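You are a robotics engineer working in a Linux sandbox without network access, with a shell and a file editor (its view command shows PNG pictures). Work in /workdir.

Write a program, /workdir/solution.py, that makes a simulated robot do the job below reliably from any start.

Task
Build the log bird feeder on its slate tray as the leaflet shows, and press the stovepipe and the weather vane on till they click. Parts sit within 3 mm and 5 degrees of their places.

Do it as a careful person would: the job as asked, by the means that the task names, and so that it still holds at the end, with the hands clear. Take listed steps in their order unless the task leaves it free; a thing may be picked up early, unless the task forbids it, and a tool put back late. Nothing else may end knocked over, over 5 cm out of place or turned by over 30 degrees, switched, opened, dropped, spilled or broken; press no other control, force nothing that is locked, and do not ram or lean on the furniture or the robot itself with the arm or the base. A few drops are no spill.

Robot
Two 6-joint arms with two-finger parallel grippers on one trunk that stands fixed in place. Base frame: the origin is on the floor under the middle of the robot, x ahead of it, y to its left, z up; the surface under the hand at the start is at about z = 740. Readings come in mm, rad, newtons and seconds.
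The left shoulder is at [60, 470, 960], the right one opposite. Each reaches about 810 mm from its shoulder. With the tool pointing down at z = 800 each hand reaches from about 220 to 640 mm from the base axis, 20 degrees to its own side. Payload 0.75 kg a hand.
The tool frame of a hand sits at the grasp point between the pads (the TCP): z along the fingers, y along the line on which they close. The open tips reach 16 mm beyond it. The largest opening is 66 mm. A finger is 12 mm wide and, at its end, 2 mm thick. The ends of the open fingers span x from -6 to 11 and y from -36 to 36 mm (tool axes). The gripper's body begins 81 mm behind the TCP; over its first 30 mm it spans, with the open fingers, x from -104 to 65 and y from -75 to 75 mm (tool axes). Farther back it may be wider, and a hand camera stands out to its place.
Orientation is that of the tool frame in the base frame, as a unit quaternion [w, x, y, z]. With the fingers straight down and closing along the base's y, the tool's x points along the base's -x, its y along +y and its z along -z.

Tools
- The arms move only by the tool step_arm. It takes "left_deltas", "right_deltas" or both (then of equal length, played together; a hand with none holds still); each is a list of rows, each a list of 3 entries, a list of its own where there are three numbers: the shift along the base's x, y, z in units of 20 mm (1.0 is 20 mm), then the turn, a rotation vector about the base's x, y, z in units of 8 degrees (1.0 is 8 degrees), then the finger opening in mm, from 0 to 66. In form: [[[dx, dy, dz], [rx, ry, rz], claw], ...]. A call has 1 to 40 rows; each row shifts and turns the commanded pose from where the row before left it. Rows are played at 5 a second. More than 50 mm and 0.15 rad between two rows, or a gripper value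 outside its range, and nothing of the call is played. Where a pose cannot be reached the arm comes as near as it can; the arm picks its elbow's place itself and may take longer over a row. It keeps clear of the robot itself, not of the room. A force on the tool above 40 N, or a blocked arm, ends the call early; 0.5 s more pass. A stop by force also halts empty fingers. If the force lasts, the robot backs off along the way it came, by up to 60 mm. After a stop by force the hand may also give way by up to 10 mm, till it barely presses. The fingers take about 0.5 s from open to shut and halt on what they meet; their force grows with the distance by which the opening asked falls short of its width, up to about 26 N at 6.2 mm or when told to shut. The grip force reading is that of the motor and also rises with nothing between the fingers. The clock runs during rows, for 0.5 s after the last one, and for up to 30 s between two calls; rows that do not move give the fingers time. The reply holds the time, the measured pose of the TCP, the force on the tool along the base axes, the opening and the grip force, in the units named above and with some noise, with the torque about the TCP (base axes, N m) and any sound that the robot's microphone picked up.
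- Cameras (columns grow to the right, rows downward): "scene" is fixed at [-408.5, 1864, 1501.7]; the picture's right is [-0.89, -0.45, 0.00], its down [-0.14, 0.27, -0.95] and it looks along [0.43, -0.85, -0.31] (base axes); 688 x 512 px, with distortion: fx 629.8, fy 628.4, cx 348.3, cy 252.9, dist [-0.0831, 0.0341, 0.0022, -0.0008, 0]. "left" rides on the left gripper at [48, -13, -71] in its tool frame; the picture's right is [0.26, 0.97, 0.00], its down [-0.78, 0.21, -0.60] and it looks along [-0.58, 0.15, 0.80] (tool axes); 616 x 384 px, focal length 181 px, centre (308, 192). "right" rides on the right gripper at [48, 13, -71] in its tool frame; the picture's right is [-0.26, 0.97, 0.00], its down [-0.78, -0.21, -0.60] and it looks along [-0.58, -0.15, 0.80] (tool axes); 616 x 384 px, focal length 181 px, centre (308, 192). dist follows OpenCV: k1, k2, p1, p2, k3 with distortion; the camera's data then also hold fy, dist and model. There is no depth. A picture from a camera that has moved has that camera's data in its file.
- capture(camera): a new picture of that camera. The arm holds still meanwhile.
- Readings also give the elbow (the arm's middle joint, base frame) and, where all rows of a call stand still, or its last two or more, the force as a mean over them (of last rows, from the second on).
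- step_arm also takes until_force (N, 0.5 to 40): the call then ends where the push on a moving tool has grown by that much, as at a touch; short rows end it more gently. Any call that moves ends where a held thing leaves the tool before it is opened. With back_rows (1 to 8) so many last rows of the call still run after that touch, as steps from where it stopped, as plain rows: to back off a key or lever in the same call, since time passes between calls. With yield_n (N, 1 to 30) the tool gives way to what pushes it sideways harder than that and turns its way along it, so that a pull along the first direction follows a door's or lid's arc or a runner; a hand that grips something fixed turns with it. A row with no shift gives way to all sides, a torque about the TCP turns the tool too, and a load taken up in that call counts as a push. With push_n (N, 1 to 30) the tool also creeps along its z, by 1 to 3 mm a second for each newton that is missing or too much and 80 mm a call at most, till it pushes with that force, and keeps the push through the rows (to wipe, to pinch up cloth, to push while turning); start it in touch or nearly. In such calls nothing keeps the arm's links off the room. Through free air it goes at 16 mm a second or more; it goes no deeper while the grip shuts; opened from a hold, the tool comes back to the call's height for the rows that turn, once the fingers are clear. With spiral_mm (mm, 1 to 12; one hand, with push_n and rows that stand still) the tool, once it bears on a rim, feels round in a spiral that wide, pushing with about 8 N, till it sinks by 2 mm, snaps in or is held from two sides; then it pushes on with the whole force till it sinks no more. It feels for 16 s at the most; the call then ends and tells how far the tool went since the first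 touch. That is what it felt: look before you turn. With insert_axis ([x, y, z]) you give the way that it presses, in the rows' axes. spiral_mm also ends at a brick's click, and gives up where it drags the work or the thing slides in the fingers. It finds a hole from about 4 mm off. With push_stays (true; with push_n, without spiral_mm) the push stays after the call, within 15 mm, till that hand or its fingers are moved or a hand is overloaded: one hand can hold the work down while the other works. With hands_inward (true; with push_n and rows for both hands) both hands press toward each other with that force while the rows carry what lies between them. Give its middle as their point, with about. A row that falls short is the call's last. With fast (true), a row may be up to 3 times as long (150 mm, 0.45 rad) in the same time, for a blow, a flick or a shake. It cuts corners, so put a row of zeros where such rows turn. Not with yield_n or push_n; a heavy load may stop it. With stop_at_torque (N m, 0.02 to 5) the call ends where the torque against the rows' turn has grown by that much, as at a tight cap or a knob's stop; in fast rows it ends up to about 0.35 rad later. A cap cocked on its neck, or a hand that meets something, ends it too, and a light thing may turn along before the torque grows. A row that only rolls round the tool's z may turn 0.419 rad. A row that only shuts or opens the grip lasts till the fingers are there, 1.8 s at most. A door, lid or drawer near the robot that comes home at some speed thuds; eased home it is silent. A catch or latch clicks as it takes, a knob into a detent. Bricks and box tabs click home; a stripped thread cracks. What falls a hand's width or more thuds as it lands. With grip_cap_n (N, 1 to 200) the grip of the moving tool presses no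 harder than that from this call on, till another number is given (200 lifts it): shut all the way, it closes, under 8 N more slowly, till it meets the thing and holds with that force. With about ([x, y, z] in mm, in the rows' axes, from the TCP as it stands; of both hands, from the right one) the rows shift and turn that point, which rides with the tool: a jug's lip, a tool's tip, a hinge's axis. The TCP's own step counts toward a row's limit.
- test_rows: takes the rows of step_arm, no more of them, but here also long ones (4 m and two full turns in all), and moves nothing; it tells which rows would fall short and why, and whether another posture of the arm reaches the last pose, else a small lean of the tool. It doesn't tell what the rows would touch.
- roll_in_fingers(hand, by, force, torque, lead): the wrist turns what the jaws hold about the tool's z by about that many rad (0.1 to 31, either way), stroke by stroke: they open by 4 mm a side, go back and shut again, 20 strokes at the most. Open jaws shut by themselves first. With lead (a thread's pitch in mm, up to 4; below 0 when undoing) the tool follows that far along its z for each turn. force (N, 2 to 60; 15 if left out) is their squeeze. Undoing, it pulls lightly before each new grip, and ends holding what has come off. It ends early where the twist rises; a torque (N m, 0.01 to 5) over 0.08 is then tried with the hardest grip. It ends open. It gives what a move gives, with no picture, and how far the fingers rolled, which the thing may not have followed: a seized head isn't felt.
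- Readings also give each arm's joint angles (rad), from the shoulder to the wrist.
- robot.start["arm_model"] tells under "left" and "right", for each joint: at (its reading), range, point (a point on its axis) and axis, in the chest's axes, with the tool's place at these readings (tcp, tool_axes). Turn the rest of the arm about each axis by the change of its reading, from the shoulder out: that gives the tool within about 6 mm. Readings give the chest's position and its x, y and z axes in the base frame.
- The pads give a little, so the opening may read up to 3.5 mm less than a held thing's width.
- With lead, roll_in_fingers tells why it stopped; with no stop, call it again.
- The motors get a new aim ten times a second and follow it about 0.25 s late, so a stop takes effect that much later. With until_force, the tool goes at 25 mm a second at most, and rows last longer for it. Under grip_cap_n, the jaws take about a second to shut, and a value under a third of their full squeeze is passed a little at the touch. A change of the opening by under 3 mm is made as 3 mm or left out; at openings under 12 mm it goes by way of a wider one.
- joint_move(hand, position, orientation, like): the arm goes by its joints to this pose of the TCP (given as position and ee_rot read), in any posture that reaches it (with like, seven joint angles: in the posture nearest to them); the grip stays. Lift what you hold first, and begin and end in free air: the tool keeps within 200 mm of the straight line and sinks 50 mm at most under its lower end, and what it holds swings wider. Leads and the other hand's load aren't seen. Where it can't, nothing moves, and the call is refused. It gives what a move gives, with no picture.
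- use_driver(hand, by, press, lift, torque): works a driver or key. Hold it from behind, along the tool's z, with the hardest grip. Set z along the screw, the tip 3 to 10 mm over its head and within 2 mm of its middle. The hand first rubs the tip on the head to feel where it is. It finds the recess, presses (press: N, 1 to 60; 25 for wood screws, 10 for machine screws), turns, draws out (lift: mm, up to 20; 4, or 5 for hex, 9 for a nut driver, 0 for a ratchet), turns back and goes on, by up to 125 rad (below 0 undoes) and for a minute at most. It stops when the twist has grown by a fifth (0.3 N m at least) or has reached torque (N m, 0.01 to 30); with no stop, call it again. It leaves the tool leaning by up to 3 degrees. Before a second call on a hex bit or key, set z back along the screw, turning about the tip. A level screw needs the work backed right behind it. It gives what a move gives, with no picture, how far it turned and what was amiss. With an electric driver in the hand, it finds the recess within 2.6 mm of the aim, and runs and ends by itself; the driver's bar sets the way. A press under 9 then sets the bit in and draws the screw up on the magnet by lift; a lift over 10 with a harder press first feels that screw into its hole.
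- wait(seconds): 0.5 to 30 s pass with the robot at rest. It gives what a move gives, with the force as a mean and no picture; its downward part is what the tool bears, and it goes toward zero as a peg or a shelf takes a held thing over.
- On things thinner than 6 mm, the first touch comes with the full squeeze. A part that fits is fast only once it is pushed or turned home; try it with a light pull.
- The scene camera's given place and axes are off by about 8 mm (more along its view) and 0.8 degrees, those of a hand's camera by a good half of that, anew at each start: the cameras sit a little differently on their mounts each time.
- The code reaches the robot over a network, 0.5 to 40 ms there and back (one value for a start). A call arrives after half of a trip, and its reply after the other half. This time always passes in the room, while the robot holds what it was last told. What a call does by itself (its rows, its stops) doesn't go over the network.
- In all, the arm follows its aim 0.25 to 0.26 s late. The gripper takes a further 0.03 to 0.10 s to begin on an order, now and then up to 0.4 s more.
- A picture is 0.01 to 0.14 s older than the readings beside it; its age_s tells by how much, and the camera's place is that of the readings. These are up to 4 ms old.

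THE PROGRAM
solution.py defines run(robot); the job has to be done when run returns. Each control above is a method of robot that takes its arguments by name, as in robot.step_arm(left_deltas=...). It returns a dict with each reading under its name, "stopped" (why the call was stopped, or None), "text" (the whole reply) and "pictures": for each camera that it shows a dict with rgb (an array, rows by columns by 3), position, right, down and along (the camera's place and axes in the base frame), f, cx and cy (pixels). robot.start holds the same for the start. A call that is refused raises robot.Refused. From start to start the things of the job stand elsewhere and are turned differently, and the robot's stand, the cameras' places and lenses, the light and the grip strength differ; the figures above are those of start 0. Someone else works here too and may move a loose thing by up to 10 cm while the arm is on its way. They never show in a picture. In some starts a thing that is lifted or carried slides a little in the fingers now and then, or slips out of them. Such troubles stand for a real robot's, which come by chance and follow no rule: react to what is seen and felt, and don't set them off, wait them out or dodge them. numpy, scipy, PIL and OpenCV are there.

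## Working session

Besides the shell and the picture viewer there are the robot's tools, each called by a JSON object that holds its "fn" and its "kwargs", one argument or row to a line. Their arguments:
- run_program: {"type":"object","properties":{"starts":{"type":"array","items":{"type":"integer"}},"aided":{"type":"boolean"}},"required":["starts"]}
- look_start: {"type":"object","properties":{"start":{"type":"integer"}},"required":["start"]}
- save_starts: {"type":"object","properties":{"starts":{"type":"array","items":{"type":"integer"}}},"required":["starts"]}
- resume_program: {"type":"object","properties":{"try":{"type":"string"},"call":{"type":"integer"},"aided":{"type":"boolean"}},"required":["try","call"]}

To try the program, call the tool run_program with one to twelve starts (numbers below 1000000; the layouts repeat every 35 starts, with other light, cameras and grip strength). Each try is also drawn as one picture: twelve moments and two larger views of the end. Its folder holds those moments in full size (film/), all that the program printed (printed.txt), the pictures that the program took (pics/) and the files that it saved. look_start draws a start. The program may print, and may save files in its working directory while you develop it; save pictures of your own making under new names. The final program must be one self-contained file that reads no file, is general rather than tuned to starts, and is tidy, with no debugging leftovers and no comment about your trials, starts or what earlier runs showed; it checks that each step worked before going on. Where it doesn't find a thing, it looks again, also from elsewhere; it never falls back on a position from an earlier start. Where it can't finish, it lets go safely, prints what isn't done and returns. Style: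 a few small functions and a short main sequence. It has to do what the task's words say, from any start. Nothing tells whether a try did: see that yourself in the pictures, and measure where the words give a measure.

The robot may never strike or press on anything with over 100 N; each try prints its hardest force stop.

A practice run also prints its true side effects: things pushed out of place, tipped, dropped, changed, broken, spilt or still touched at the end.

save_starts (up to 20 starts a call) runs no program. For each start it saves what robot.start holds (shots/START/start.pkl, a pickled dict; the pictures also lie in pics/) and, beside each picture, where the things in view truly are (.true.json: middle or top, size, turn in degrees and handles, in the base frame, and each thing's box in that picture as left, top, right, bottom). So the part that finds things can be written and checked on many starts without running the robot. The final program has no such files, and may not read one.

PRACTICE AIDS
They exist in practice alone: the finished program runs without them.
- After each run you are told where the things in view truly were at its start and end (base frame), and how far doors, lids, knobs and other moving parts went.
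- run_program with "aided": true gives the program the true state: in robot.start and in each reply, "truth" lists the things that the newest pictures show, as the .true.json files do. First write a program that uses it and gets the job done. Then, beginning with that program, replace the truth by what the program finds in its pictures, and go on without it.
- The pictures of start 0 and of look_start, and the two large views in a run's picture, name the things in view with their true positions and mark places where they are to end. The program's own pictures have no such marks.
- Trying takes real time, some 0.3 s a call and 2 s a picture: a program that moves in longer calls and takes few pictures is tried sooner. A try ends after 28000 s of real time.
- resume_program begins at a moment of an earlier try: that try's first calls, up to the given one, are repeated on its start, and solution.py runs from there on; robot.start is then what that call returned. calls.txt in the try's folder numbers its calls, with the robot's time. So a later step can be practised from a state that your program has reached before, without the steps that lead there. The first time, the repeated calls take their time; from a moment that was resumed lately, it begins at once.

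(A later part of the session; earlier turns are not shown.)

```bash
cd /workdir; ls; wc -l dev/src/*; ls runs | tail -20
```

```text
dev
pics
runs
shots
solution.py
start0
   37 dev/src/00_head.py
  136 dev/src/10_geometry.py
   97 dev/src/15_parts.py
  156 dev/src/20_vision.py
  204 dev/src/25_search.py
  264 dev/src/30_arm.py
   86 dev/src/40_setup.py
  109 dev/src/45_site.py
  221 dev/src/50_plan.py
  372 dev/src/60_handle.py
   32 dev/src/70_main.py
 1714 total
023_start0
023_start15
024_start0
025_start0
026_start0
027_start0
028_start0
029_start1
029_start10
029_start20
029_start26
030_start20
031_start20
032_start26
033_start36
033_start40
033_start45
033_start46
033_start63
033_start68
```

```bash
cd /workdir/dev/src; cat 00_head* 10_geometry* 15_parts*
```

```text
from collections import Counter
from contextlib import suppress
from functools import cache, cached_property
from itertools import product
from operator import itemgetter

import cv2
import numpy as np
from numpy.linalg import inv, norm
from scipy.ndimage import distance_transform_edt, maximum_filter1d
from scipy.optimize import least_squares
from scipy.spatial import ConvexHull
from scipy.spatial.transform import Rotation

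TABLE = 740.0
merit = itemgetter(0)

# Ranges of log(red / green), log(blue / green) and log(green), each relative to the table's colour.
COLOURS = {
    'table': [(-0.08, 0.06), (-0.08, 0.10), (-1.6, 0.8)],
    'pine': [(0.15, 0.55), (-0.70, -0.18), (-1.6, 0.5)],
    'walnut': [(0.15, 0.50), (-0.30, 0.02), (-2.0, 0.0)],
    'grain': [(0.03, 0.25), (-0.50, -0.10), (-1.8, 0.0)],
    'birch': [(-0.08, 0.06), (-0.12, 0.10), (-0.8, 1.0)],
    'slate': [(-0.22, -0.06), (0.10, 0.28), (-1.8, 0.0)],
    'red': [(0.45, 1.30), (-0.20, 0.18), (-2.2, -0.1)],
    'green': [(-0.80, -0.22), (-0.25, 0.15), (-2.2, 0.1)],
    'brass': [(-0.05, 0.45), (-1.30, -0.15), (-1.8, 0.9)],
    'copper': [(0.28, 1.00), (-1.20, -0.25), (-1.8, 0.6)],
    'black': [(-0.25, 0.05), (-0.02, 0.32), (-3.5, -0.6)],
    'iron': [(-0.25, 0.30), (-0.15, 0.32), (-3.5, -0.6)],
    'ink': [(-0.40, 0.60), (-0.60, 0.25), (-3.0, -0.4)],
    'hole': [(-0.20, 0.80), (-0.90, 0.25), (-4.0, -0.45)],
    'finger': [(-0.25, 0.15), (-0.10, 0.35), (-3.5, -0.4)],
}
MATERIAL = {name: index for index, name in enumerate(COLOURS)}
PALETTE = np.array(list(COLOURS.values()), np.float32)
# ---------------------------------------------------------------- poses

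X, Y, Z = np.eye(3)
DOWNWARD = np.diag([-1.0, 1.0, -1.0])


def pose(position=(0, 0, 0), rotation=np.eye(3)):
    result = np.eye(4)
    result[:3, :3], result[:3, 3] = rotation, position
    return result


def turn(vector):
    """The rotation matrix of a rotation vector."""
    return cv2.Rodrigues(np.array(vector, float))[0]


def spin(axis, degrees):
    return turn(axis * np.radians(degrees))


def turn_vector(rotation):
    return Rotation.from_matrix(rotation).as_rotvec()


def shifted(frame, offset):
    return pose(offset) @ frame


def raised(frame, height):
    return shifted(frame, (0, 0, height))


def moved(frame, points):
    return points @ frame[:3, :3].T + frame[:3, 3]


def unit(vectors):
    return vectors / (norm(vectors, axis=-1, keepdims=True) + 1e-12)


def between(start, end, step):
    """Poses on the straight way from start to end, about step millimetres apart; a radian counts as 150."""
    shift, twist = end[:3, 3] - start[:3, 3], turn_vector(end[:3, :3] @ start[:3, :3].T)
    shares = np.linspace(0, 1, int(max(norm(shift), 150 * norm(twist)) / step) + 2)[1:]
    return np.array([pose(start[:3, 3] + share * shift, turn(share * twist) @ start[:3, :3]) for share in shares])


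def misfit(frame, place):
    """How a frame lies off its place, along and about the place's axes, in millimetres and degrees."""
    relative = inv(place) @ frame
    return np.concatenate([relative[:3, 3], np.degrees(turn_vector(relative[:3, :3]))])


def heading(frame):
    """The direction of a frame's x axis on the table, in degrees."""
    return np.degrees(np.arctan2(frame[1, 0], frame[0, 0]))


# ---------------------------------------------------------------- shapes

class Shape:
    """A rigid thing made of convex solids, each given as (material, corner points)."""

    def __init__(self, solids):
        self.materials = np.array([MATERIAL[name] for name, _ in solids])
        self.corners = np.vstack([points for _, points in solids])
        self.middles = np.array([np.mean(points, axis=0) for _, points in solids])
        planes, ends, sides, owners, first = [], [], [], [], 0
        for index, (_, points) in enumerate(solids):
            hull = ConvexHull(points)
            planes.append(np.unique(hull.equations.round(5) + 0.0, axis=0))
            normals = hull.equations[:, :3]
            for face, corner in np.argwhere(hull.neighbors > np.arange(len(normals))[:, None]):
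                pair = normals[[face, hull.neighbors[face, corner]]]
                if pair[0] @ pair[1] < 0.9999:
                    ends.append(first + np.delete(hull.simplices[face], corner))
                    sides.append(pair)
                    owners.append(index)
            first += len(points)
        self.ends, self.sides, self.owners = np.array(ends), np.array(sides), np.array(owners)
        self.planes = np.vstack(planes).astype(np.float32)
        self.starts = np.cumsum([0] + [len(group) for group in planes[:-1]])
        self.low, self.high = self.corners.min(axis=0), self.corners.max(axis=0)
        self.filling = np.vstack([lattice(*zip(points.min(axis=0), points.max(axis=0)), 25) for _, points in solids])

    def hit(self, eye, rays):
        """How far along each ray from the eye the shape is met, and the material there."""
        depth, material = np.full(len(rays), np.inf), np.zeros(len(rays), int)
        with np.errstate(all='ignore'):
            slabs = (np.array([self.low, self.high]) - eye)[:, None] / rays
            near = slabs.min(axis=0).max(axis=1) <= slabs.max(axis=0).min(axis=1)
            if near.any():
                slope = rays[near].astype(np.float32) @ self.planes[:, :3].T
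                reach = -(self.planes @ np.append(eye, 1).astype(np.float32)) / slope
                enter = np.maximum.reduceat(np.where(slope < 0, reach, -np.inf), self.starts, axis=1)
                leave = np.minimum.reduceat(np.where(slope >= 0, reach, np.inf), self.starts, axis=1)
                enter[(enter > leave) | (enter < 0)] = np.inf
                depth[near], material[near] = enter.min(axis=1), self.materials[enter.argmin(axis=1)]
        return depth, material * np.isfinite(depth)


def box(x, y, z):
    return np.array([(a, b, c) for a in x for b in y for c in z], float)


def lattice(x, y, z, step):
    """Points about step apart that fill a box."""
    return box(*(np.linspace(low, high, int((high - low) / step + 1.7)) for low, high in (x, y, z)))


def both(half):
    return -half, half


def lathe(profile, x=0.0, y=0.0, sides=16):
    """The points of a solid of revolution about an upright axis, from (z, radius) pairs."""
    angles = np.arange(sides) * 2 * np.pi / sides
    return np.array([(x + r * np.cos(a), y + r * np.sin(a), z) for z, r in profile for a in angles])


def rod(profile, squareness, sides=24):
    """The points of a rod along x with a rounded square section, from (x, half width) pairs."""
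    angles = np.arange(sides) * 2 * np.pi / sides
    ring = np.column_stack([np.cos(angles), np.sin(angles)])
    ring /= norm(ring, squareness, axis=1, keepdims=True)
    return np.array([(x, *(half * point)) for x, half in profile for point in ring])


def plate(outline, thickness):
    """The points of a flat plate in the x-z plane."""
    return np.array([(x, y, z) for x, z in outline for y in both(thickness / 2)], float)


def disc(x, z, radius):
    return 'hole', lathe([(z - 0.05, radius), (z + 0.05, radius)], x)
# ---------------------------------------------------------------- the parts, as measured

def log_solids(wood, hole):
    """A notched log along x with a hole on either side of its middle."""
    core = rod([(-hole - 14, 11.8), (hole + 14, 11.8)], 2.7)
    core[:, 2] = np.where(abs(core[:, 2]) > 5.5, np.sign(core[:, 2]) * 6, core[:, 2])
    solids = [(wood, core), (wood, rod([(14 - hole, 11.8), (hole - 14, 11.8)], 2.7))]
    for end in (1, -1):
        solids.append((wood, rod([(end * (hole + x), r) for x, r in [(14, 11.8), (21, 11.8), (22, 10.8)]], 2.7)))
        solids.append(('grain', rod([(end * (hole + x), 10.5) for x in (22, 22.05)], 2.7)))
        solids.append(disc(end * hole, 6, 3.4))
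    return solids


def gable_solids(paint, pin):
    face = [(-30, 8), (30, 8), (30, 38.5), (7, 53), (-7, 53), (-30, 38.5)]
    spike = lathe([(53, pin), (85.5, pin), (87, pin - 1)])
    return log_solids('pine', 45) + [(paint, plate(face, 11.8)), ('brass', spike)]


def roof_solids():
    """The origin is on top of the ridge beam, and x runs from the small hole to the large one."""
    slope = [(12, -20.6), (73, -61.7), (69.5, -66), (12, -26.6)]
    solids = [('pine', box(both(66), both(12), (-22, 0))), disc(-35, 0, 4.3), disc(35, 0, 6.25)]
    return solids + [('green', np.array([(x, side * y, z) for x in both(66) for y, z in slope])) for side in (1, -1)]


def vane_solids():
    """The origin is at the mouth of the socket, and x points to the fish's head."""
    body = [(19.3, 37.2), (11.6, 43), (-0.3, 44.7), (-12.8, 37.2), (-0.8, 29.6), (12.1, 31.4)]
    tail = [(-12.3, 37.2), (-20.6, 43.4), (-20.6, 29.6)]
    solids = lathe([(0, 8), (17.7, 8)]), lathe([(17.7, 1.9), (30.6, 1.9)], sides=8), plate(body, 1.6), plate(tail, 1.6)
    return [('copper', points) for points in solids]


def pipe_solids():
    profiles = [(0, 9), (30.5, 9)], [(30.5, 6), (33.4, 6)], [(33.4, 13), (34, 13), (42.5, 0.5)]
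    return [('iron', lathe(profile)) for profile in profiles]


def tray_solids():
    """The origin is on top of the slate, and x points away from the red rail."""
    solids = [('slate', box(both(72), both(105), (-0.5, 0))), ('black', box(both(72), both(105), (-11.5, -0.5))),
              ('black', box(both(30), both(60), (-14, -11.5))),
              ('red', box((-72, -64), both(80), (0, 8))), ('pine', box((66, 72), both(80), (0, 8)))]
    cradle = [box((48, 64), (82, 104), (0, 16)), box((59, 64), (82, 104), (16, 24.5)),
              box((48, 59), (82, 86), (16, 24.5)), box((48, 59), (100, 104), (16, 24.5))]
    for x, y in [(1, 1), (1, -1), (-1, 1), (-1, -1)]:
        solids.append(('brass', lathe([(0, 2.5), (91.5, 2.5), (93.3, 1)], 35 * x, 45 * y)))
        solids += [('pine', block * (x, y, 1)) for block in cradle]
    return solids


def leaflet_solids():
    """The leaning card, known by its picture of the feeder from above; the origin is on its bottom edge."""
    printed = [('green', 0.6, (7, 36), (15, 77)), ('green', 0.6, (-36, -7), (15, 77)), ('pine', 0.6, (-7, 7), (15, 77)),
               ('ink', 0.3, both(51), (11, 81)), ('table', 0.0, (-91, 329), (0, 297))]
    return [(colour, box((-raised, 1), across, up) @ spin(Y, 30).T) for colour, raised, across, up in printed]


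SHAPES = {name: Shape(solids) for name, solids in {
    'tray': tray_solids(),
    'leaflet': leaflet_solids(),
    'perch': [('birch', rod([(-58, 5.3), (-57.3, 6), (57.3, 6), (58, 5.3)], 2, 16))],
    'long log': log_solids('pine', 45),
    'short log': log_solids('walnut', 35),
    'red gable': gable_solids('red', 3),
    'green gable': gable_solids('green', 5),
    'roof': roof_solids(),
    'vane': vane_solids(),
    'pipe': pipe_solids(),
}.items()}

KIT = Counter({'leaflet': 1, 'roof': 1, 'red gable': 1, 'green gable': 1, 'long log': 6, 'short log': 6, 'perch': 2,
               'pipe': 1, 'vane': 1})
REVERSIBLE = 'perch', 'long log', 'short log', 'red gable', 'green gable'
PINNED = 'long log', 'short log', 'red gable', 'green gable', 'roof'
RESTS = {name: [np.eye(3)] for name in SHAPES}
RESTS['pipe'] = [spin(Y, 83)]
RESTS['red gable'] = RESTS['green gable'] = [np.eye(3), spin(X, 95.3)]
RESTS['vane'] += [spin(X, 90) @ spin(Z, roll) for roll in (0, 180, -16, 16, 164, 196)]


def leaflet_steps():
    """The parts in the leaflet's order, each with its place on the tray and how far it slides down into it."""
    for y in both(93):
        yield 'perch', pose((0, y, 22)), 8.5
    for z in (12, 36, 60):
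        for x in both(-35):
            yield 'long log', pose((x, 0, z), spin(Z, 90)), 99.3 - z
        for y in both(45):
            yield 'short log', pose((0, y, z + 12)), 87.3 - z
    yield 'green gable', pose((35, 0, 84), spin(Z, 90)), 15.3
    yield 'red gable', pose((-35, 0, 84), spin(Z, 90)), 15.3
    yield 'roof', pose((0, 0, 161)), 32
    yield 'pipe', pose((35, 0, 161)), 10
    yield 'vane', pose((-35, 0, 161), spin(Z, 90)), 10
```

```bash
cd /workdir/dev/src; cat 20_vision* 25_search*
```

```text
# ---------------------------------------------------------------- seeing

class View:
    """One picture of a hand camera, with the camera's pose as far as it is known."""

    def __init__(self, picture, camera, white, hand=()):
        self.rgb = cv2.GaussianBlur(picture['rgb'].astype(np.float32), (0, 0), 0.6)
        self.camera, self.white, self.hand = camera, white, hand
        self.focal, self.centre = picture['f'], np.array([picture['cx'], picture['cy']]) - 0.5

    def pixels(self, points):
        local = moved(inv(self.camera), points)
        return self.centre + self.focal * local[..., :2] / np.maximum(local[..., 2:], 1.0)

    def rays(self, pixels):
        flat = (pixels - self.centre) / self.focal
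        return np.concatenate([flat, np.ones_like(flat[..., :1])], axis=-1) @ self.camera[:3, :3].T

    def on_level(self, pixels, height):
        rays, eye = self.rays(pixels), self.camera[:3, 3]
        return eye + rays * (height - eye[2]) / np.minimum(rays[..., 2:], -1e-3)

    def inside(self, pixels, margin=3):
        return np.all((pixels > margin) & (pixels < np.array(self.rgb.shape[1::-1]) - 1 - margin), axis=-1)

    def colours(self, pixels):
        return cv2.remap(self.rgb, pixels.astype(np.float32), None, cv2.INTER_CUBIC, borderMode=cv2.BORDER_REPLICATE)

    def likeness(self, colours, material):
        """From 0 to 1: how well colours suit a material, judged against the table's colour."""
        red, green, blue = np.moveaxis(np.log((np.maximum(colours, 0) + 4) / (self.white + 4)), -1, 0)
        seen = np.stack([red - green, blue - green, green], axis=-1)
        beyond = np.maximum(PALETTE[material, :, 0] - seen, seen - PALETTE[material, :, 1]).clip(0)
        return np.exp(-0.5 * np.sum((beyond / (0.05, 0.05, 0.2)) ** 2, axis=-1))

    @cached_property
    def layers(self):
        """The likeness of every pixel to every material; -1 where the hand or the picture's rim is."""
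        height, width = self.rgb.shape[:2]
        layers = np.stack([self.likeness(self.rgb, material) for material in MATERIAL.values()]).astype(np.float32)
        green, table = self.rgb[..., 1].clip(0, 255), layers[MATERIAL['table']]
        window = 2 * int(25 * self.focal / (self.camera[2, 3] - TABLE)) + 1
        around = np.maximum(cv2.medianBlur(green.astype(np.uint8), window),
                            cv2.blur(green * table, (window, window)) / cv2.blur(table, (window, window)).clip(0.6))
        brightness = np.log((green + 4) / (around + 4))
        layers[MATERIAL['birch']] *= (brightness / 0.1 - 0.5).clip(0, 1)
        layers[MATERIAL['iron']] *= (-brightness / 0.25 - 0.8).clip(0, 1)
        coarse = np.stack(np.meshgrid(np.arange(2, width, 4), np.arange(2, height, 4)), axis=-1)
        hand = np.isfinite(self.cast(coarse.reshape(-1, 2), [])[0]).reshape(coarse.shape[:2]).astype(np.uint8)
        layers[:, cv2.resize(cv2.dilate(hand, np.ones((3, 3))), (width, height)) > 0] = -1
        layers[:, [0, -1]] = layers[:, :, [0, -1]] = -1
        return layers.reshape(len(layers), -1)

    def cells(self, points):
        """Where points are seen, as indices into the layers."""
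        height, width = self.rgb.shape[:2]
        x, y, z = (self.camera[:3, :3].T @ (points - self.camera[:3, 3]).reshape(-1, 3).T).astype(np.float32)
        scale = np.float32(self.focal) / np.maximum(z, 1)
        columns, rows = (x * scale + float(self.centre[0] + 0.5)).clip(0, width - 1), (y * scale + float(self.centre[1] + 0.5)).clip(0, height - 1)
        return (rows.astype(int) * width + columns.astype(int)).reshape(points.shape[:-1])

    def cast(self, pixels, things, hand=True):
        """For each pixel: the depth, material and index of the first of the things (or the hand) on its ray."""
        rays, eye = self.rays(pixels), self.camera[:3, 3]
        depth, material, which = np.full(len(rays), np.inf), np.zeros(len(rays), int), np.full(len(rays), -1)
        for index, (shape, frame) in enumerate([*things, *((s, self.camera @ f) for s, f in self.hand if hand)]):
            there, stuff = shape.hit((eye - frame[:3, 3]) @ frame[:3, :3], rays @ frame[:3, :3])
            nearer = there < depth
            depth[nearer], material[nearer], which[nearer] = there[nearer], stuff[nearer], index
        return depth, material, which


def outline(view, shape, frame, spacing):
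    """Points on the silhouettes of a shape's solids, with their outward normals in the picture and materials."""
    eye = moved(inv(frame), view.camera[:3, 3])
    ends = shape.corners[shape.ends]
    facing = np.einsum('ijk,ik->ij', shape.sides, eye - ends[:, 0]) > 0
    edges = np.flatnonzero(facing[:, 0] != facing[:, 1])
    length = norm(np.diff(view.pixels(moved(frame, ends[edges])), axis=1)[:, 0], axis=1)
    count = np.ceil(length.clip(0.1, 400) / spacing).astype(int)
    share = ((np.arange(count.sum()) - np.repeat(np.cumsum(count) - count, count) + 0.5) / np.repeat(count, count))[:, None]
    weight = np.repeat(np.minimum(length / count / spacing, 1), count)
    edges = np.repeat(edges, count)
    start, end, owner = ends[edges, 0], ends[edges, 1], shape.owners[edges]
    across = np.cross(start - eye, end - eye)
    across *= -np.sign(np.sum(across * (shape.middles[owner] - eye), axis=1, keepdims=True))
    normals = unit((across @ frame[:3, :3].T @ view.camera[:3, :3])[:, :2])
    return moved(frame, start + share * (end - start)), normals, shape.materials[owner], weight, shape.ends[edges], share


def visible_edges(view, things, others, spacing):
    """The outline points of things at which the picture should show a change of material."""
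    parts = [outline(view, shape, frame, spacing) for shape, frame in things]
    owner = np.repeat(np.arange(len(parts)), [len(part[0]) for part in parts])
    points, normals, inner, weight, ends, share = (np.concatenate(column) for column in zip(*parts))
    pixels, distance = view.pixels(points), moved(inv(view.camera), points)[:, 2]
    keep = view.inside(pixels) & (distance > 15)
    points, normals, inner, weight, owner, pixels, distance, ends, share = (
        array[keep] for array in (points, normals, inner, weight, owner, pixels, distance, ends, share))
    probes = np.concatenate([pixels + normals * step for step in (-1.0, 0.15, 2.0)])
    depth, material, which = (array.reshape(3, -1) for array in view.cast(probes, [*things, *others]))
    outer = material[2]
    keep = (which[0] == owner) & (material[0] == inner) & (depth[1] > distance - 0.8) & (material[1] == outer)
    keep &= (outer != inner) & (outer != MATERIAL['finger'])
    return points[keep], normals[keep], inner[keep], outer[keep], weight[keep], owner[keep], ends[keep], share[keep]


def edge_strengths(view, pixels, normals, inner, outer, reach):
    """Along each normal: where the picture has edges, and how well each suits the two materials."""
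    steps = np.arange(-reach - 2.0, reach + 2.1, 0.5)
    line = pixels[:, None] + normals[:, None] * steps[:, None]
    along = normals[:, None, ::-1] * (1, -1)
    colours = (view.colours(line + 0.7 * along) + view.colours(line - 0.7 * along)) / 2
    slope = norm(colours[:, 2:] - colours[:, :-2], axis=2)
    before, here, after = slope[:, 2:-4], slope[:, 3:-3], slope[:, 4:-2]
    peak = (here > before) & (here >= after)
    offsets = steps[4:-4] + np.where(peak, 0.25 * (after - before) / (2 * here - before - after + 1e-6), 0)
    within, without = colours[:, 1:-7], colours[:, 7:-1]
    suits = view.likeness(within, inner[:, None]) * (0.25 + 0.75 * view.likeness(without, outer[:, None]))
    contrast = (here / (norm(colours[:, 4:-4], axis=2) + 50)) ** 2
    dark = np.isin(inner, [MATERIAL[name] for name in ('black', 'iron', 'finger')])
    expected = np.where(dark & (outer == MATERIAL['table']), 0.3, 0.05)[:, None]
    return offsets, peak * suits * contrast / (contrast + expected ** 2)


def align(view, things, others, pivot, spread, reaches=(8, 4, 2, 2), spacing=3.0):
    """Move things as one body till their outlines lie on the picture's edges.

    The motion is about the frame pivot; spread gives its expected size along and about that frame's axes
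    (mm, degrees). A seventh unknown is by how many pixels blur widens the outline. Returns the motion and
    the share of the outline that was found, with all its directions counting alike.
    """
    stiffness = np.diag(1 / np.concatenate([spread[:3], np.radians(spread[3:]), [0.4]]) ** 2)
    twist, motion = np.zeros(7), np.eye(4)
    for reach in reaches:
        points, normals, inner, outer, weight, *_ = visible_edges(
            view, [(shape, motion @ frame) for shape, frame in things], others, spacing * (1 + (reach > 4)))
        if len(points) < 8:
            return motion, 0.0
        pixels, local = view.pixels(points), moved(inv(motion @ pivot), points)
        offsets, strength = edge_strengths(view, pixels, normals, inner, outer, reach)
        rows = np.arange(len(points))
        for width in np.geomspace(reach, max(reach / 5, 0.7), 6):
            seen = moved(inv(view.camera) @ motion @ pivot, local)
            error = offsets - twist[6] - np.sum((view.pixels(moved(motion @ pivot, local)) - pixels) * normals, axis=1)[:, None]
            trust = strength / (1 + (error / width) ** 2) ** 2
            best = trust.argmax(axis=1)
            error, trust = error[rows, best], trust[rows, best] * weight
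            pull = np.column_stack([normals, -np.sum(normals * seen[:, :2], axis=1) / seen[:, 2]])
            pull = pull * view.focal / seen[:, 2:] @ view.camera[:3, :3].T @ pivot[:3, :3]
            jacobian = np.hstack([pull, np.cross(local @ turn(twist[3:6]).T, pull), np.ones((len(pull), 1))])
            weighted = jacobian.T * trust / width ** 2
            twist += np.linalg.solve(weighted @ jacobian + stiffness, weighted @ error - stiffness @ twist)
            motion = pivot @ pose(twist[:3], turn(twist[3:6])) @ inv(pivot)
    rarity = weight / (10 * (normals @ normals.T - 0.9).clip(0) @ weight + 3)
    return motion, np.average((strength[rows, best] > 0.12) & (abs(error) < 1.2), weights=rarity)
# ---------------------------------------------------------------- searching

GRID = np.arange(0, 1000, 2.0), np.arange(-900, 900, 2.0)
SIDEWAYS, UPWARD = (2, 4, 8, 14, 24), (-2, 0, 6, 13, 22)  # five margins of clearance, from tight to wide


class Thing:
    """A shape somewhere in the room."""

    def __init__(self, name, frame):
        self.name, self.shape, self.frame = name, SHAPES[name], frame

    def __iter__(self):
        return iter((self.shape, self.frame))

    @property
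    def heart(self):
        return moved(self.frame, self.shape.middles[0])

    def holds(self, points, margin):
        local = moved(inv(self.frame), points)
        return np.all((local > self.shape.low - margin) & (local < self.shape.high + margin), axis=-1)

    def at(self, frame):
        return Thing(self.name, frame)

    @cached_property
    def stamp(self):
        """The thing's window in the grid, and its heights there as widened by each margin."""
        corners = moved(self.frame, self.shape.corners)
        rows, columns = (slice(*np.searchsorted(axis, (c.min() - 28, c.max() + 28))) for axis, c in zip(GRID, corners.T))
        heights = from_above(self, GRID[0][rows], GRID[1][columns])[0].astype(np.float32)
        discs = (cv2.getStructuringElement(cv2.MORPH_ELLIPSE, (radius + 1,) * 2) for radius in SIDEWAYS)
        return np.s_[:, rows, columns], np.array([cv2.dilate(heights, kernel) for kernel in discs])


def resting(name, rotation=np.eye(3)):
    """The pose of a part that lies on the table, with its first solid over the origin."""
    x, y, _ = rotation @ SHAPES[name].middles[0]
    return pose((-x, -y, TABLE - (SHAPES[name].corners @ rotation[2]).min()), rotation)


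def way_of(thing):
    """Which of its ways of resting a part is nearest to."""
    return np.argmax([rotation[2] @ thing.frame[2, :3] for rotation in RESTS[thing.name]])


def from_above(thing, xs, ys):
    """The heights and materials of a thing over a grid."""
    eye = np.array([xs.mean() + 0.01, ys.mean() + 0.02, 20000])
    rays = np.stack(np.meshgrid(xs, ys, [TABLE], indexing='ij'), axis=-1).reshape(-1, 3) - eye
    depth, material = thing.shape.hit(moved(inv(thing.frame), eye), rays @ thing.frame[:3, :3])
    return (eye[2] + (TABLE - eye[2]) * depth.clip(0, 1)).reshape(len(xs), -1), material.reshape(len(xs), -1)


@cache
def pattern(name, way):
    """Points with their materials and weights: on a resting part as seen from above, and on a ring around it."""
    thing = Thing(name, resting(name, RESTS[name][way]))
    xs, ys = (np.arange(c.min() - 14, c.max() + 14) for c in moved(thing.frame, thing.shape.corners).T[:2])
    height, material = from_above(thing, xs, ys)
    covered = material != MATERIAL['table']
    away, nearest = distance_transform_edt(~covered, return_indices=True)
    height, material = height[tuple(nearest)], material[tuple(nearest)]
    main = np.isin(material, np.flatnonzero(np.bincount(material[covered]) > 0.035 * covered.sum()))
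    groups = []
    for mask, count in ((distance_transform_edt(covered) > 2.5, 60), ((away > 7) & (away < 11), 40)):
        i, j = np.random.default_rng(0).permutation(np.argwhere(mask & main))[:count].T
        weights = np.bincount(material[i, j])[material[i, j]] ** -0.5
        groups.append((np.column_stack([xs[i], ys[j], height[i, j]]), material[i, j], weights / weights.sum()))
    return groups


def seeds_of(view, model, others, centre, reach, tumbled):
    """Points at which a picture has a part's colour: on the table, and for a tumbled part also on top of other things."""
    span, eye, own = np.arange(-reach, reach + 1, 7 if model.name in ('tray', 'roof') else 3.5), view.camera[:3, 3], model.shape.materials[0]
    seeds = np.stack(np.meshgrid(centre[0] + span, centre[1] + span, model.heart[2:]), axis=-1).reshape(-1, 3)
    on_table = (seeds[:, 0] > 205) & (seeds[:, 0] < (900 if model.name == 'leaflet' else 815)) & (abs(seeds[:, 1]) < 640)
    seeds = seeds[on_table & (view.layers[own, view.cells(seeds)] > 0.4)]
    distance, (depth, material, which) = (seeds - eye) @ view.camera[:3, 2], view.cast(view.pixels(seeds), others)
    bearers = [index for index, other in enumerate(others) if tumbled and other.name != 'leaflet']
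    aloft = np.isin(which, bearers) & (material != own)
    lifted = eye + (seeds - eye)[aloft] * ((depth - seeds[:, 2] + TABLE) / distance)[aloft, None]
    return np.vstack([seeds[(depth > distance - 5) & ~aloft], lifted])


def guesses(view, name, way, others, centre, reach, tumbled=False):
    """Likely places of a part in a picture near a centre, as (score, thing), each also turned end for end."""
    model, reversible = Thing(name, resting(name, RESTS[name][way])), name in REVERSIBLE and way == 0
    seeds = seeds_of(view, model, others, centre, reach, tumbled)
    if len(seeds) < 3:
        return []
    yaws, scores, offsets = np.arange(0, 180 if reversible else 360, 10), [], seeds - model.heart
    (core, stuff, weights), (ring, rim, shares) = pattern(name, way)
    for yaw in yaws:
        inside, around = (view.cells(offsets[:, None] + points @ spin(Z, yaw).T) for points in (core, ring))
        inside, alike, bare = view.layers[stuff, inside], view.layers[rim, around], view.layers[MATERIAL['table'], around]
        scores.append(inside.clip(0) @ weights / np.maximum((inside >= 0) @ weights, 0.8)
                      - (alike + 0.3 * (1 - bare)) * (alike >= 0) @ shares / np.maximum((alike >= 0) @ shares, 0.3))
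    scores, result = np.array(scores), []

    def best_of(table):
        turned, seed = np.unravel_index(table.argmax(), table.shape)
        result.append((table.max(), Thing(name, pose(offsets[seed], spin(Z, yaws[turned])) @ model.frame)))
        return yaws[turned], result[-1][1].holds(seeds, 8)
    while scores.max() > (0.15 if tumbled else 0.3) and len(result) < 12:
        yaw, covered = best_of(scores)
        if not reversible:
            best_of(scores * covered * (abs((yaws - yaw) % 360 - 180) < 35)[:, None])
        scores[:, covered] = 0
    return result


def agreement(view, thing, others):
    """How well the pixels that a thing should cover suit it, and which share of it is in sight."""
    corners = view.pixels(moved(thing.frame, thing.shape.corners)).clip(-300, 900)
    pixels = corners.min(axis=0) + np.ptp(corners, axis=0) * np.random.default_rng(0).random((900, 2))
    pixels = pixels[view.cast(pixels, [thing], hand=False)[1] != MATERIAL['table']]
    shown = pixels[view.inside(pixels)]
    _, material, which = view.cast(shown, [thing, *others])
    suits = view.layers[material, (shown + 0.5).astype(int) @ (1, view.rgb.shape[1])]
    suits, material = suits[(which == 0) & (suits >= 0)], material[(which == 0) & (suits >= 0)]
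    if len(suits) < 5:
        return 0.0, 0.0
    means = np.bincount(material, suits)[material] / np.bincount(material)[material]
    return np.exp(np.log(0.05 + 0.95 * means).mean()), len(suits) / len(pixels)


def bareness(view, thing, others):
    """How much of the table is seen on the worst side of a thing, unless known things hide it."""
    way = way_of(thing)
    ring = moved(thing.frame @ inv(resting(thing.name, RESTS[thing.name][way])), pattern(thing.name, way)[1][0])
    ring[:, 2] = TABLE
    bare = view.layers[MATERIAL['table'], view.cells(ring)]
    bare[(bare < 0) | (view.cast(view.pixels(ring), [thing, *others])[2] >= 0)] = 1
    sides = (ring - thing.heart)[:, :2] @ [[1, 1, 0, -1], [0, 1, 1, 1]] > 0
    return min(bare[half].mean() for half in np.hstack([sides, ~sides]).T)


def doubles(thing):
    """A lying part and the poses that are easily taken for its own: slid along itself, or turned about."""
    if thing.name == 'perch':
        return [thing.at(thing.frame @ pose((slide, 0, 0))) for slide in (0, 7, -7, 14, -14)]
    if 'log' in thing.name:
        rolled = (thing.frame @ pose(rotation=spin(X, roll)) for roll in (0, 90, -90))
        return [thing.at(frame) for frame in rolled if frame[2, 2] > -0.7][:2]
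    if thing.name == 'vane':
        return [thing.at(thing.frame @ pose(rotation=spin(Y, yaw) @ spin(Z, roll))) for roll in (0, 180) for yaw in (0, 15, -15)]
    middle = pose(moved(thing.frame, (thing.shape.low + thing.shape.high) / 2))
    yaws = {'pipe': (0, 20, -20, 180, 160, 200), 'roof': (0, 180)}.get(thing.name, (0,))
    return [thing.at(middle @ pose(rotation=spin(Z, yaw)) @ inv(middle) @ thing.frame) for yaw in yaws]


def snap(view, starts, others, spread, reaches, pivot=None):
    """Of several starts, the one that can be moved best onto its outline in a picture, as (share found, thing)."""
    fits = []
    for start in starts:
        motion, found = align(view, [start], others, pose(start.heart) if pivot is None else pivot, spread, reaches)
        fits.append((found - 0.04 * bool(fits), start.at(motion @ start.frame)))
    return max(fits, key=merit)


def fit(view, starts, others, spread, reaches, pivot=None):
    """A thing snapped to a picture and judged by outline and colours, as (quality, thing)."""
    found, seen = snap(view, starts, others, spread, reaches, pivot)
    return found * agreement(view, seen, others)[0], seen


def snap_loose(view, part, others, reaches, tumbled):
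    """A loose part on its outline in a picture, lying flat or, if it may have tumbled, propped up; as (share found, thing)."""
    flat = snap(view, doubles(part), others, (5, 5, 2, 0.6, 0.6, 7), reaches)
    if not tumbled or flat[0] > 0.75:
        return flat
    found, seen = snap(view, doubles(part), others, (8, 8, 10, 10, 10, 10), (20, 12, 8, 4, 2, 2))
    sunk = moved(seen.frame, seen.shape.corners)[:, 2].min() < TABLE - 6
    return max(flat, (found - 0.1 - sunk, seen), key=merit)


def taken(point, things):
    """Whether one of the things fills the room at a point; the tray does so only up to its slate."""
    return any(thing.holds(point, 6) and (thing.name != 'tray' or point[2] < thing.heart[2] + 3) for thing in things)


def find(views, name, others, count=1, centre=None, reach=300, tumbled=False):
    """The best fits of a part in pictures, as (quality, thing)."""
    leads = [(score, thing, view) for view in views for way in range(len(RESTS[name])) for score, thing in
             guesses(view, name, way, others, view.camera[:3, 3] if centre is None else centre, reach, tumbled)]
    fits, tried = [], []
    for _, thing, view in sorted(leads, key=merit, reverse=True):
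        tries = [seer for seer, heart in tried if norm(thing.heart - heart) < 30]
        if len(tried) > 4 * count + 14 or len(tries) > (5 if count < 4 else 2) or tries.count(view) > 1 or taken(thing.heart, others):
            continue
        tried.append((view, thing.heart))
        found, thing = snap_loose(view, thing, others, (8, 4, 2, 2), tumbled)
        witnesses = [view] + sorted(views, key=lambda other: norm(other.camera[:3, 3] - thing.heart))[:4] * (len(views) > 1)
        suits, shares = np.transpose([agreement(other, thing, others) for other in witnesses])
        if name in ('perch', 'pipe', 'vane'):
            found *= min(1, 0.15 + 1.25 * bareness(view, thing, others))
        fits.append((found * np.average(suits, weights=shares ** 2 + 1e-6) * (0.7 + 0.3 * shares[0]), thing))
    result = []
    for quality, thing in sorted(fits, key=merit, reverse=True):
        if quality > 0.2 and not taken(thing.heart, [*others, *(other for _, other in result)]):
            result.append((quality, thing))
    return result[:count]
```

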